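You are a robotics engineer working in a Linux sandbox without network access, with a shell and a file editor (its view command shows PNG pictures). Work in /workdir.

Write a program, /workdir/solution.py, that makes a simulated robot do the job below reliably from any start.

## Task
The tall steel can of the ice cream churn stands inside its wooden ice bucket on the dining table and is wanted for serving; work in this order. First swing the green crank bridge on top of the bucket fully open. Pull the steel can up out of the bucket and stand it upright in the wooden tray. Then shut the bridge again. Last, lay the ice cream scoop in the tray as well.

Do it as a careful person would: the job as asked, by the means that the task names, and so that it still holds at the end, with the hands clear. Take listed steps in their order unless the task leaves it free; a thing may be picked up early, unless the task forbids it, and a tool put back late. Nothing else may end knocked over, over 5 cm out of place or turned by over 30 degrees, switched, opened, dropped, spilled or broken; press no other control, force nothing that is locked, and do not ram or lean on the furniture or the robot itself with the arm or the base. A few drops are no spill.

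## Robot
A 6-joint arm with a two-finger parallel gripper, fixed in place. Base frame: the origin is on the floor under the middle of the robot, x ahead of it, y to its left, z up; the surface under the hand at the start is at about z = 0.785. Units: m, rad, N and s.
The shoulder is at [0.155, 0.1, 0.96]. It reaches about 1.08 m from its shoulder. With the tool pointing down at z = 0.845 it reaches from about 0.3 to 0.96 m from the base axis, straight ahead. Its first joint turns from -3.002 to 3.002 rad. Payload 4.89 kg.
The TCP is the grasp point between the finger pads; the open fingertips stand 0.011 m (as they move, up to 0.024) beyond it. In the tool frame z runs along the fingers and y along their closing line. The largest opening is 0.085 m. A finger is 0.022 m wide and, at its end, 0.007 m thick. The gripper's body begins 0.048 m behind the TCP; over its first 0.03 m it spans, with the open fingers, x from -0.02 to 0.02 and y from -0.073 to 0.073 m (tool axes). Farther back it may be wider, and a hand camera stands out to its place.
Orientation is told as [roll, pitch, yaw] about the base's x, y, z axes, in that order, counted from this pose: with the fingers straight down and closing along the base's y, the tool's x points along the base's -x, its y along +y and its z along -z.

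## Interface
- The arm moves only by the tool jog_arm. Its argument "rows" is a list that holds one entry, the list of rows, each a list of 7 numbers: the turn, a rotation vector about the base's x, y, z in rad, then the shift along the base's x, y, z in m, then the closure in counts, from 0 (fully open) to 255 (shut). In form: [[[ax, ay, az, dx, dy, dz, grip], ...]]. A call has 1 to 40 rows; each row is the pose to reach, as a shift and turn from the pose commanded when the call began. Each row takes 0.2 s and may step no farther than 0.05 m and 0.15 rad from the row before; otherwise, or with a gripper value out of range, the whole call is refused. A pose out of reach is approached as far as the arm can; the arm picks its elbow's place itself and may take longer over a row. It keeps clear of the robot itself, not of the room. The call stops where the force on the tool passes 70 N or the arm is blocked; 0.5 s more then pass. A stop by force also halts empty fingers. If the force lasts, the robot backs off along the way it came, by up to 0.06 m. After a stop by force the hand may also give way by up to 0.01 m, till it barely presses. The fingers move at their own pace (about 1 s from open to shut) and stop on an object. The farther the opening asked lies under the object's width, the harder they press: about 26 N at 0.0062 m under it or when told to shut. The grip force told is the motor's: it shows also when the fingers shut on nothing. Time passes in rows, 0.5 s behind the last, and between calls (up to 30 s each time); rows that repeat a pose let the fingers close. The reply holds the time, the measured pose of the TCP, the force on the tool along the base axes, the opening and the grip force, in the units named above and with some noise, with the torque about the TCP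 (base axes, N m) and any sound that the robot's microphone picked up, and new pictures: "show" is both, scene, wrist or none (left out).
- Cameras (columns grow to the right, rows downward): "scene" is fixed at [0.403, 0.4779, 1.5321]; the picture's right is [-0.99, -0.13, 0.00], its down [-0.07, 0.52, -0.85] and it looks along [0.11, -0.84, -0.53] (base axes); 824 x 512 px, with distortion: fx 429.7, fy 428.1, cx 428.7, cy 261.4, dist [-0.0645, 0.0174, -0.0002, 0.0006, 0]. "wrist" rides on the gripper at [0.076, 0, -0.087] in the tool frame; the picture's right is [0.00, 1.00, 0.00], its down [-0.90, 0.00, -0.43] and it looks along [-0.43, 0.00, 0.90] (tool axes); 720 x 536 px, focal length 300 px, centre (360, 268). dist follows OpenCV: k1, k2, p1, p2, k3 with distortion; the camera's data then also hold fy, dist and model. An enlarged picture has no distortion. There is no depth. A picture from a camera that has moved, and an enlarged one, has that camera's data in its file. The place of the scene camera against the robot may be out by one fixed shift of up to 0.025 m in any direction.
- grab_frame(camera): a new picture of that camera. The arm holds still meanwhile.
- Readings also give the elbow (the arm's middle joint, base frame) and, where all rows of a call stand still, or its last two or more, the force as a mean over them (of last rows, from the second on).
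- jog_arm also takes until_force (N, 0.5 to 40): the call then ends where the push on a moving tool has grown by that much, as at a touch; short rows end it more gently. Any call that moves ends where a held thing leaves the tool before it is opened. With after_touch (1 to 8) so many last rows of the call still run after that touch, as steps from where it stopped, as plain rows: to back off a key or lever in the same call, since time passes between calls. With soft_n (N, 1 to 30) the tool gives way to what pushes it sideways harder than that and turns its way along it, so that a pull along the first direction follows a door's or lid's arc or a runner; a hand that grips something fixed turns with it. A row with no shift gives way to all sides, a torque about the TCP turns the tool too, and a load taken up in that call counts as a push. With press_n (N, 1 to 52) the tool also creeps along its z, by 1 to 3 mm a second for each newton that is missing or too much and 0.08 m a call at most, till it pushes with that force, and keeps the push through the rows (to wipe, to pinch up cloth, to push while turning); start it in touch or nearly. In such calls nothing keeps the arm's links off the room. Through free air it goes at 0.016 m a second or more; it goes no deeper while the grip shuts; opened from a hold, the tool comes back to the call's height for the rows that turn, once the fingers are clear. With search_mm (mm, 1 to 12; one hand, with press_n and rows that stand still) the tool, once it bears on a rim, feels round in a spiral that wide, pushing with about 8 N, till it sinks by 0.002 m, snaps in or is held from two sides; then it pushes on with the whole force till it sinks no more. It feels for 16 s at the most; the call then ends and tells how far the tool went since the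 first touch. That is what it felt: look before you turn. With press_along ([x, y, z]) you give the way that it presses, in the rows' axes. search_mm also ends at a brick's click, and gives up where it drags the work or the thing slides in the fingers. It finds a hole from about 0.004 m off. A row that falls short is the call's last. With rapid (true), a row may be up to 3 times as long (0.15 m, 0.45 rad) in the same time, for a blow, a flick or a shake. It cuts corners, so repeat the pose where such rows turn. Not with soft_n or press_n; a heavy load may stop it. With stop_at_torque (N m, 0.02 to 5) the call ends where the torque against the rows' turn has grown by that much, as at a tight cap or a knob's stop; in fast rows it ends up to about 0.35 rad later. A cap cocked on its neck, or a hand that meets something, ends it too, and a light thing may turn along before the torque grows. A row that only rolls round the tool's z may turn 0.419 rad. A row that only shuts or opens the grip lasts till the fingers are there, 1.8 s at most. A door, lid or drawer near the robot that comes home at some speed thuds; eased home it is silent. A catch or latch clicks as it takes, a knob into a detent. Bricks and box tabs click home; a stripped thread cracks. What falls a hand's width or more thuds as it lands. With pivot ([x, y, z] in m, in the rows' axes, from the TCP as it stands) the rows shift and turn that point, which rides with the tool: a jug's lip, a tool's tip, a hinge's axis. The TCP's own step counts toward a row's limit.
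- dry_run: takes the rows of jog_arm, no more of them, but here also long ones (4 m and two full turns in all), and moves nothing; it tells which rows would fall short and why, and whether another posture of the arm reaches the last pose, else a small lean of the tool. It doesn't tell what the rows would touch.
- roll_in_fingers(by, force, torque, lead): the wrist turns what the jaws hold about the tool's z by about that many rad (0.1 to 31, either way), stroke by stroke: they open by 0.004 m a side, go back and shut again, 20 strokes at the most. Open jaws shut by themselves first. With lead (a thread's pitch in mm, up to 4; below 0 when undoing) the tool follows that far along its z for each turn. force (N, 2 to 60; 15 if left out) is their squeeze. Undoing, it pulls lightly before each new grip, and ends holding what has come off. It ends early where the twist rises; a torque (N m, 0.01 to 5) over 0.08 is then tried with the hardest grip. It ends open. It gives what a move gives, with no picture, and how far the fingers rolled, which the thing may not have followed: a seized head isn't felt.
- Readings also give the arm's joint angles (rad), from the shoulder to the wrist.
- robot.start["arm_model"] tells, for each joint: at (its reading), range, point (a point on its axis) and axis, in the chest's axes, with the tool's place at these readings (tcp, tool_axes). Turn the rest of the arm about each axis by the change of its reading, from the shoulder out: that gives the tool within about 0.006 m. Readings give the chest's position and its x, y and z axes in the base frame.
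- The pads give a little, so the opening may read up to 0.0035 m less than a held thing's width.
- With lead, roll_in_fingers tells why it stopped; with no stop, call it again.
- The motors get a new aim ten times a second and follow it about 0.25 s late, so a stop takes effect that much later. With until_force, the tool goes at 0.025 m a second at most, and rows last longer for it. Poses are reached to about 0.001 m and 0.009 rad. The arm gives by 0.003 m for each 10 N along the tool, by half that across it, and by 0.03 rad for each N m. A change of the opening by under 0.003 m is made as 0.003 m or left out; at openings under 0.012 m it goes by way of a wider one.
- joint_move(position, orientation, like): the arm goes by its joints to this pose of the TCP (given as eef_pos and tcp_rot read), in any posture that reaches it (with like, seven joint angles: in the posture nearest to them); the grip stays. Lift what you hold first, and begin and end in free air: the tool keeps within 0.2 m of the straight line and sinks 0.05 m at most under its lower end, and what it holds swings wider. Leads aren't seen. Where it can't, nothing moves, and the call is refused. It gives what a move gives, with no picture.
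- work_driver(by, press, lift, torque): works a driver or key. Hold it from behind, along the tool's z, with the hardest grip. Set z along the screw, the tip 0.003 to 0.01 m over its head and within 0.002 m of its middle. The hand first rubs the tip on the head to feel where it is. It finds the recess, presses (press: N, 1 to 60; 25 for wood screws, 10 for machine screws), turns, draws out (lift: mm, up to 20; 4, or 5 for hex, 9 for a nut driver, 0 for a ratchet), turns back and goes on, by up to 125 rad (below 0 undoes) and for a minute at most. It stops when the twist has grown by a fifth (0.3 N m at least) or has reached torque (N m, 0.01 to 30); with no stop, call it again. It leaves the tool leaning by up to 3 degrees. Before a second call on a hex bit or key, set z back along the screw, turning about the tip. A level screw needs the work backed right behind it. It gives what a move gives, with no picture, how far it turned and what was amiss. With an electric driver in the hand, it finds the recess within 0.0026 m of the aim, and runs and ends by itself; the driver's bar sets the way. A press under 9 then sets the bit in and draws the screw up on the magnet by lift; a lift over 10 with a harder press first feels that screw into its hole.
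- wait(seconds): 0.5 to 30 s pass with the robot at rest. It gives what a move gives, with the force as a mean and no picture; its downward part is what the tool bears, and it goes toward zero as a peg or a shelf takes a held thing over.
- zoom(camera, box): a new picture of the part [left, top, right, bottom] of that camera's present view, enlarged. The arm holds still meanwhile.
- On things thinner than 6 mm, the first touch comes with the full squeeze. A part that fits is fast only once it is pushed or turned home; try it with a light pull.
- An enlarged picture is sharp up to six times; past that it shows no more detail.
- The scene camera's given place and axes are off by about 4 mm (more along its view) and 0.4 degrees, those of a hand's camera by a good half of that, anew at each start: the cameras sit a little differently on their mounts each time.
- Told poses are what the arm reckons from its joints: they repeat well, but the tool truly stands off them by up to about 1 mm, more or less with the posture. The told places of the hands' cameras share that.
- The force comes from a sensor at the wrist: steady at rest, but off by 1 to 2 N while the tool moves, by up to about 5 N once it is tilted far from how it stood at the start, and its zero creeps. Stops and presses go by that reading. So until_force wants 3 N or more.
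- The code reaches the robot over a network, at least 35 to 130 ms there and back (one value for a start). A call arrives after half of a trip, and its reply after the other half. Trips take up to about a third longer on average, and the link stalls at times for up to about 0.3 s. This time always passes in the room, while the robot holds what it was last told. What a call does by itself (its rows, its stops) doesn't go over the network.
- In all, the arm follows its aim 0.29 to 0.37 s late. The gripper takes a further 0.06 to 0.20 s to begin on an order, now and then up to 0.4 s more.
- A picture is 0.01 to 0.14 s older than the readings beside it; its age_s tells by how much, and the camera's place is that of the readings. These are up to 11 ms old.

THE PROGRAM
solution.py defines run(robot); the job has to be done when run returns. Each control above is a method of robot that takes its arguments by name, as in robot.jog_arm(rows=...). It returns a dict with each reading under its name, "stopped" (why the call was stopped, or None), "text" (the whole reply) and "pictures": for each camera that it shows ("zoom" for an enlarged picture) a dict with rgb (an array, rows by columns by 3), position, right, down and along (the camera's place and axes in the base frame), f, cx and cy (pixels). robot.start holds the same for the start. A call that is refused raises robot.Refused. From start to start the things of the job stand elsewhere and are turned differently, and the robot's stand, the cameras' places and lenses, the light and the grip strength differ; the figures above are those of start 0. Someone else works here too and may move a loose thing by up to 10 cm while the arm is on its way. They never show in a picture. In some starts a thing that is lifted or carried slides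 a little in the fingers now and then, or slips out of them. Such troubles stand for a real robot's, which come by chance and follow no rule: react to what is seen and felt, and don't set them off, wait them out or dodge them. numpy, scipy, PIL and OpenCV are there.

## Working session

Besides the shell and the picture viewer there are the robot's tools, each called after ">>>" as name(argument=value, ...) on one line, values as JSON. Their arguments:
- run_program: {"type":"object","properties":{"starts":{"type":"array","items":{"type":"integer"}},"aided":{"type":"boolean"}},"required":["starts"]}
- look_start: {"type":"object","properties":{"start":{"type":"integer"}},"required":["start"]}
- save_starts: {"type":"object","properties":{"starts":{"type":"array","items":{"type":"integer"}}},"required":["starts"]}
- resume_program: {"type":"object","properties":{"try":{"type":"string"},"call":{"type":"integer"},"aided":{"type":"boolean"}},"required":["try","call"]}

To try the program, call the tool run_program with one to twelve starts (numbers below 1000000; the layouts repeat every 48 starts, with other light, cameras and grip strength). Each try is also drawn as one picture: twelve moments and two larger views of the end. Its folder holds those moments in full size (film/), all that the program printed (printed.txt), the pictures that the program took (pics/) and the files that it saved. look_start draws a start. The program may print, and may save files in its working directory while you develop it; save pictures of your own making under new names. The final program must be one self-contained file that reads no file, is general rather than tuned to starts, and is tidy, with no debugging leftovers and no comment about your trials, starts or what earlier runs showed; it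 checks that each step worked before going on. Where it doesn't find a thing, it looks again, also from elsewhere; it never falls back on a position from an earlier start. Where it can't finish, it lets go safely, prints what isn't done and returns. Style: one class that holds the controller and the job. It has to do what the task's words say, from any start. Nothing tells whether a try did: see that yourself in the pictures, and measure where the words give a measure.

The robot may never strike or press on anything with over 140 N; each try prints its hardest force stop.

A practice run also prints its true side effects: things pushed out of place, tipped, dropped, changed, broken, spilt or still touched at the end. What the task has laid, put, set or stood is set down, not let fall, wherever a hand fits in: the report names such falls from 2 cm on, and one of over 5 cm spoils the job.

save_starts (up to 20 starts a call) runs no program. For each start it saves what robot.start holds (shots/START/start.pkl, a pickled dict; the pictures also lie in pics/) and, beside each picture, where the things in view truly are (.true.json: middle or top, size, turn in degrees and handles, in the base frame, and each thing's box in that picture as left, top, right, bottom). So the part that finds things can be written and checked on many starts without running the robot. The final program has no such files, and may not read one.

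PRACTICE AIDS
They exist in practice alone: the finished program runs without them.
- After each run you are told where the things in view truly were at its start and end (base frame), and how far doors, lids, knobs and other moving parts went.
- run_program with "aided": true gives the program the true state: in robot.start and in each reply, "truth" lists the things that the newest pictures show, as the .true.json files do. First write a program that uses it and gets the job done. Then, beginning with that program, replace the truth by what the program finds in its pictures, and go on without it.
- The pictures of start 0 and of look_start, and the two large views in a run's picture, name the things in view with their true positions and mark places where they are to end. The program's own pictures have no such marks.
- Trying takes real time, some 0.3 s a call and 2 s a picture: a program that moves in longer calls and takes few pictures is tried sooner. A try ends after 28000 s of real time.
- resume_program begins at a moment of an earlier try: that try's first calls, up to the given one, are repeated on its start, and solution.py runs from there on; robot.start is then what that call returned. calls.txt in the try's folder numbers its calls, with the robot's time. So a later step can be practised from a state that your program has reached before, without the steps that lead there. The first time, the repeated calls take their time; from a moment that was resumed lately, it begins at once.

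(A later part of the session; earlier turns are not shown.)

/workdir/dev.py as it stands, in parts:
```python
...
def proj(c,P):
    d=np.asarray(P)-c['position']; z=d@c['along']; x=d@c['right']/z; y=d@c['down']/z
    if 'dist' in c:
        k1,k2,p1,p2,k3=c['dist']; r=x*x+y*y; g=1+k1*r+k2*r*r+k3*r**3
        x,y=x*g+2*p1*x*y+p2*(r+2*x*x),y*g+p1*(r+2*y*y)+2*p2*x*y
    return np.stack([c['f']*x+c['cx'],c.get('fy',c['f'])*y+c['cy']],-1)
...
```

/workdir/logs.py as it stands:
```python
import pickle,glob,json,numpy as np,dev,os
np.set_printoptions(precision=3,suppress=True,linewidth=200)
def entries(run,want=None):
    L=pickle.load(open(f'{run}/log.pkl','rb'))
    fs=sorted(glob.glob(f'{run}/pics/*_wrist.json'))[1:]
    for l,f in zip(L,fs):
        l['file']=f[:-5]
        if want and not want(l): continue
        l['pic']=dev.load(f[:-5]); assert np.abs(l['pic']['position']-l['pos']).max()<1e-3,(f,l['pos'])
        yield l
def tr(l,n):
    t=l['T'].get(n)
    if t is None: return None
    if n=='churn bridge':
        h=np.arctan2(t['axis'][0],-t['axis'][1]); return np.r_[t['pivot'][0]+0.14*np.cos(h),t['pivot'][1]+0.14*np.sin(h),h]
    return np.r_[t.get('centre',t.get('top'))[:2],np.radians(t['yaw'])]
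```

View /workdir/m1.png

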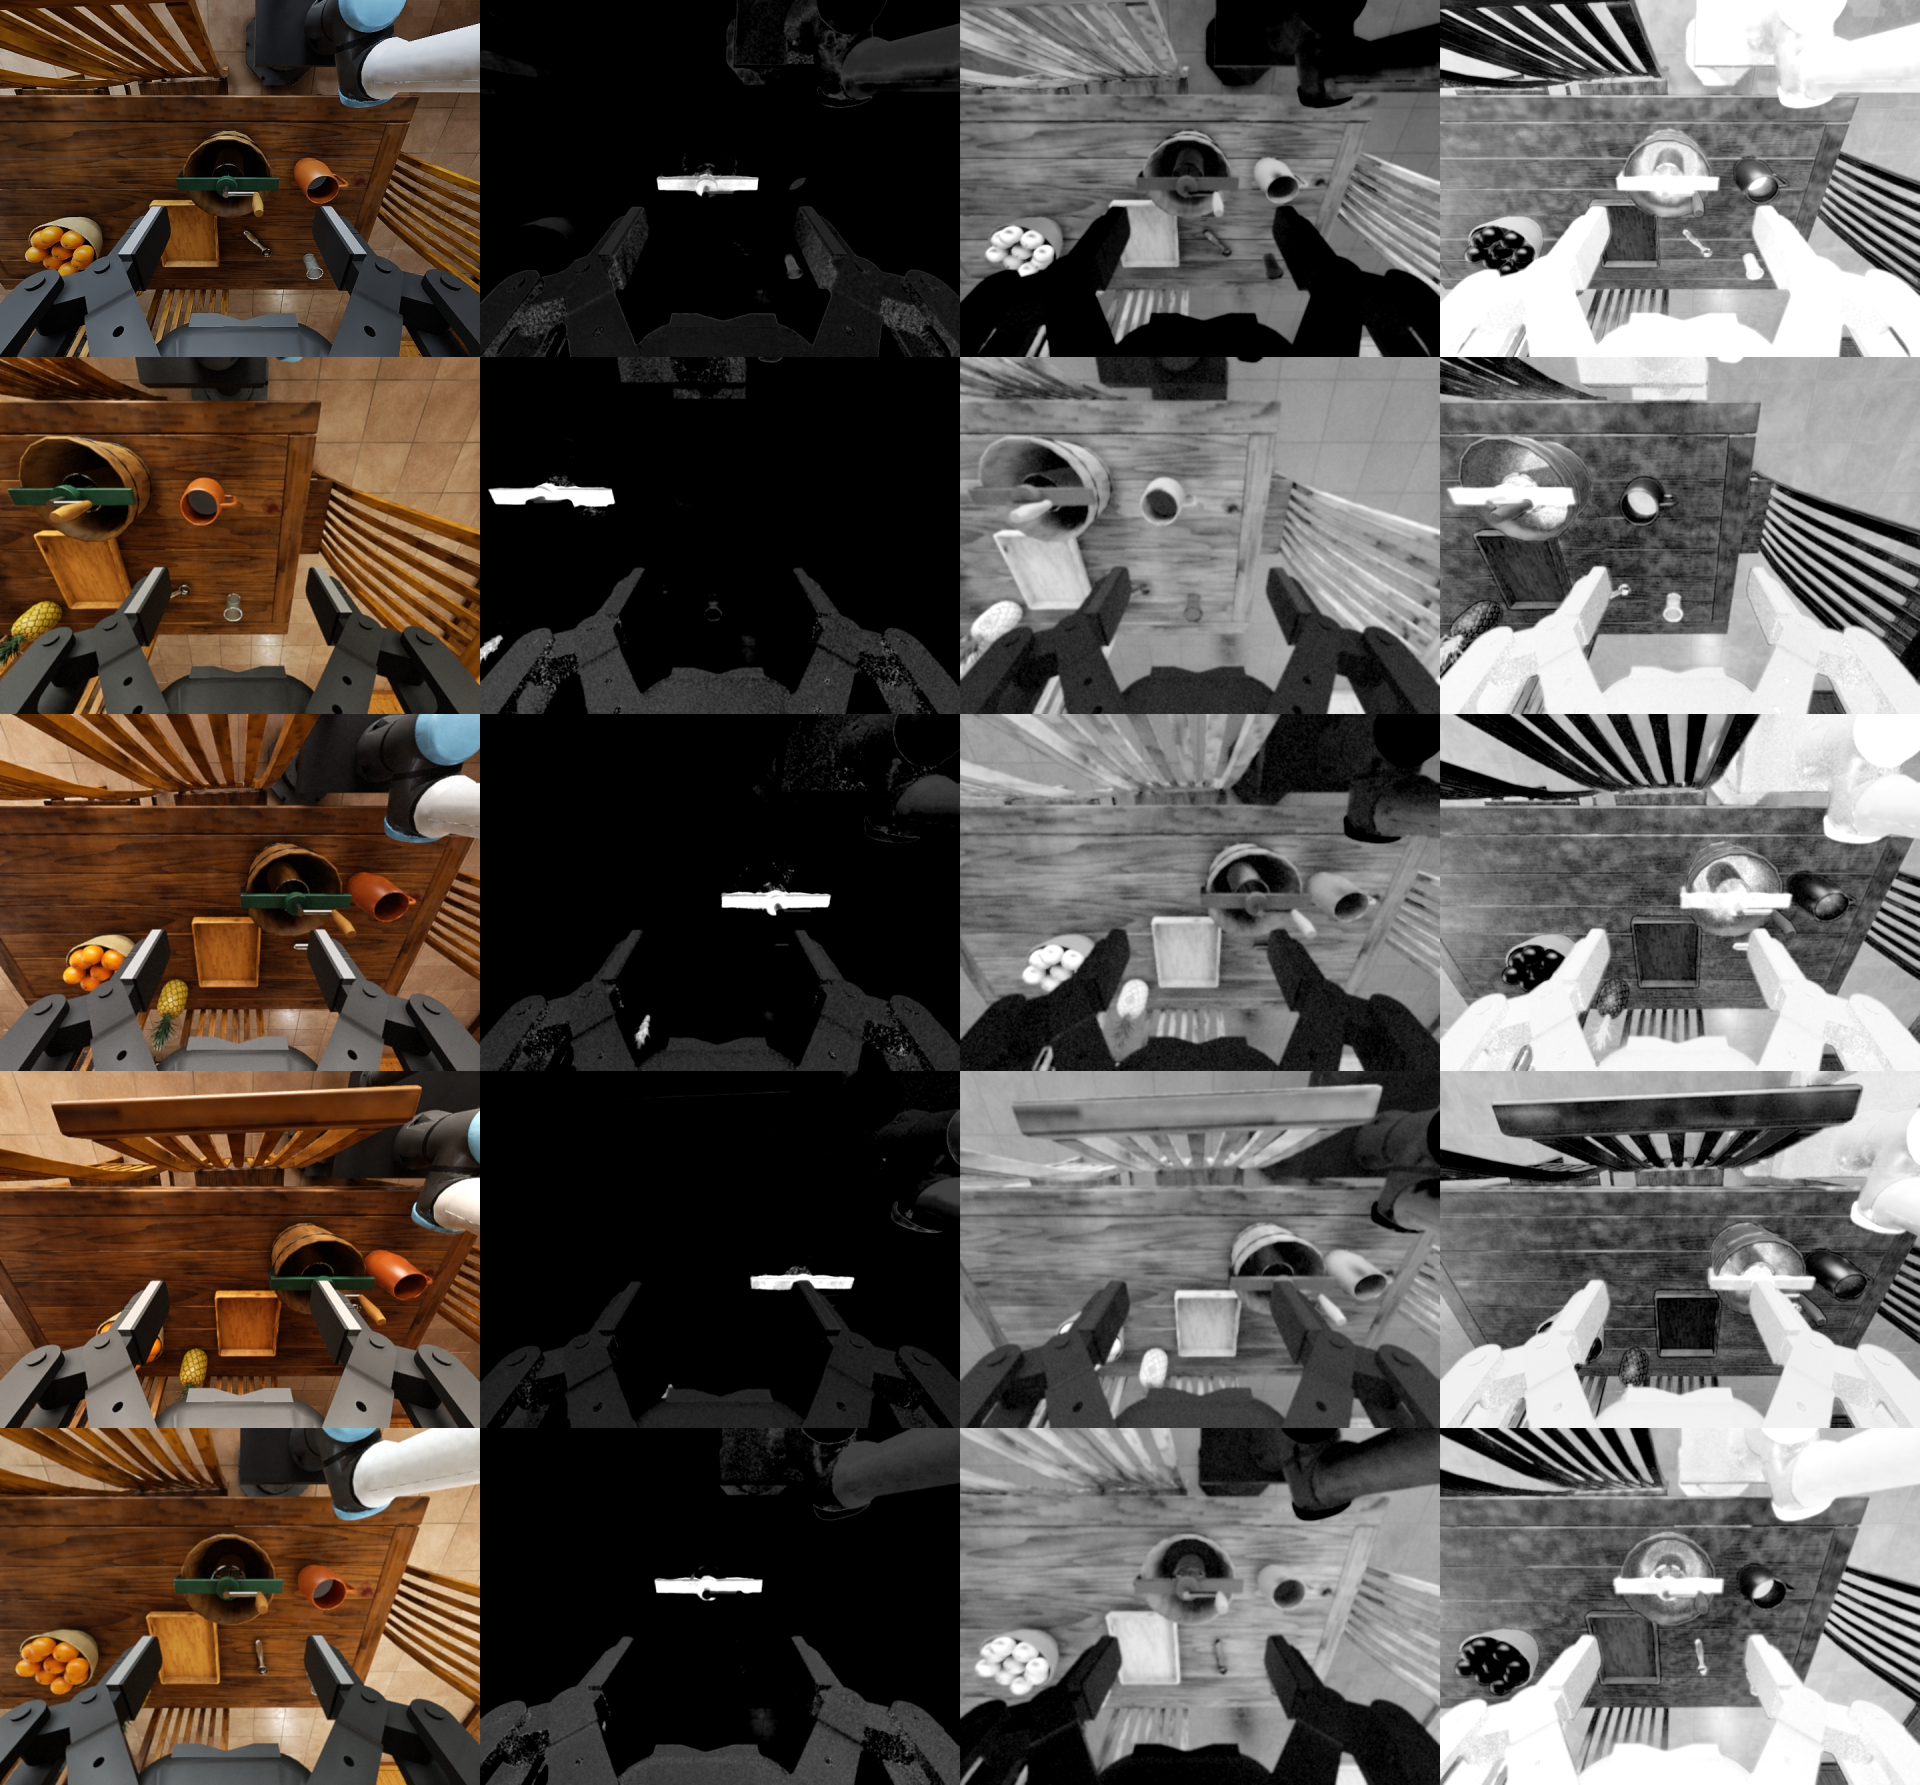

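```bash
cd /workdir && cat > t5.py <<'E'
from logs import *
import cv2
def rect(p,place,z,a,b,res):
    bb,aa=np.meshgrid(np.arange(-b,b,res),np.arange(-a,a,res),indexing='ij')
    c,s=np.cos(place[2]),np.sin(place[2])
    P=np.stack([place[0]+c*aa-s*bb,place[1]+s*aa+c*bb,aa*0+z],-1)
    q=(dev.proj(p,P)-0.5).astype(np.float32)
    im=cv2.remap(p['rgb'],q[...,0],q[...,1],cv2.INTER_CUBIC)
    r,g,bl=np.moveaxis(im.astype(float),-1,0)+8
    L=cv2.cvtColor((np.clip(np.log(bl/r)/2+1,0,1)*255).astype(np.uint8),cv2.COLOR_GRAY2BGR)
    out=[]
    for i in (im[...,::-1].copy(),L):
        for x in np.arange(-.1,.101,.01):
            for y in np.arange(-.03,.031,.01): cv2.circle(i,(int(round((x+a)/res)),int(round((y+b)/res))),1,(255,255,0) if abs(y)>1e-3 and abs(x)>1e-3 else (0,0,255),-1)
        out.append(i)
    return np.hstack(out)
rows=[]
for run,ids in (('runs/011_start11',('020','092','096','099','113')),('runs/011_start36',('097','100'))):
    for l in entries(run,lambda l:l['file'][-9:-6] in ids):
        t=l['T']['ice cream scoop']; print(t)
        rows.append(rect(l['pic'],tr(l,'ice cream scoop'),t['centre'][2]+0.005,.12,.035,.0003))
cv2.imwrite('m1.png',np.vstack(rows))
E
python t5.py
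```

```text
{'name': 'ice cream scoop', 'centre': [0.752, -0.465, 0.798], 'size': [0.19, 0.048, 0.026], 'yaw': -92.0, 'tilt': 0, 'foot_top_z': [0.785, 0.811], 'handles': [[0.753, -0.422, 0.798]]}
{'name': 'ice cream scoop', 'centre': [0.752, -0.465, 0.798], 'size': [0.19, 0.048, 0.026], 'yaw': -92.0, 'tilt': 0, 'foot_top_z': [0.785, 0.811], 'handles': [[0.753, -0.422, 0.798]]}
{'name': 'ice cream scoop', 'centre': [0.752, -0.465, 0.798], 'size': [0.19, 0.048, 0.026], 'yaw': -92.0, 'tilt': 0, 'foot_top_z': [0.785, 0.811], 'handles': [[0.753, -0.422, 0.798]]}
{'name': 'ice cream scoop', 'centre': [0.752, -0.465, 0.798], 'size': [0.19, 0.048, 0.026], 'yaw': -92.0, 'tilt': 0, 'foot_top_z': [0.785, 0.811], 'handles': [[0.753, -0.422, 0.798]]}
{'name': 'ice cream scoop', 'centre': [0.524, -0.74, 0.807], 'size': [0.19, 0.048, 0.026], 'yaw': 45.0, 'tilt': 0, 'foot_top_z': [0.794, 0.82], 'handles': [[0.494, -0.77, 0.807]]}
{'name': 'ice cream scoop', 'centre': [0.588, -0.017, 0.798], 'size': [0.19, 0.048, 0.026], 'yaw': 89.0, 'tilt': 0, 'foot_top_z': [0.785, 0.811], 'handles': [[0.588, -0.06, 0.798]]}
{'name': 'ice cream scoop', 'centre': [0.588, -0.017, 0.798], 'size': [0.19, 0.048, 0.026], 'yaw': 89.0, 'tilt': 0, 'foot_top_z': [0.785, 0.811], 'handles': [[0.588, -0.06, 0.798]]}
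```

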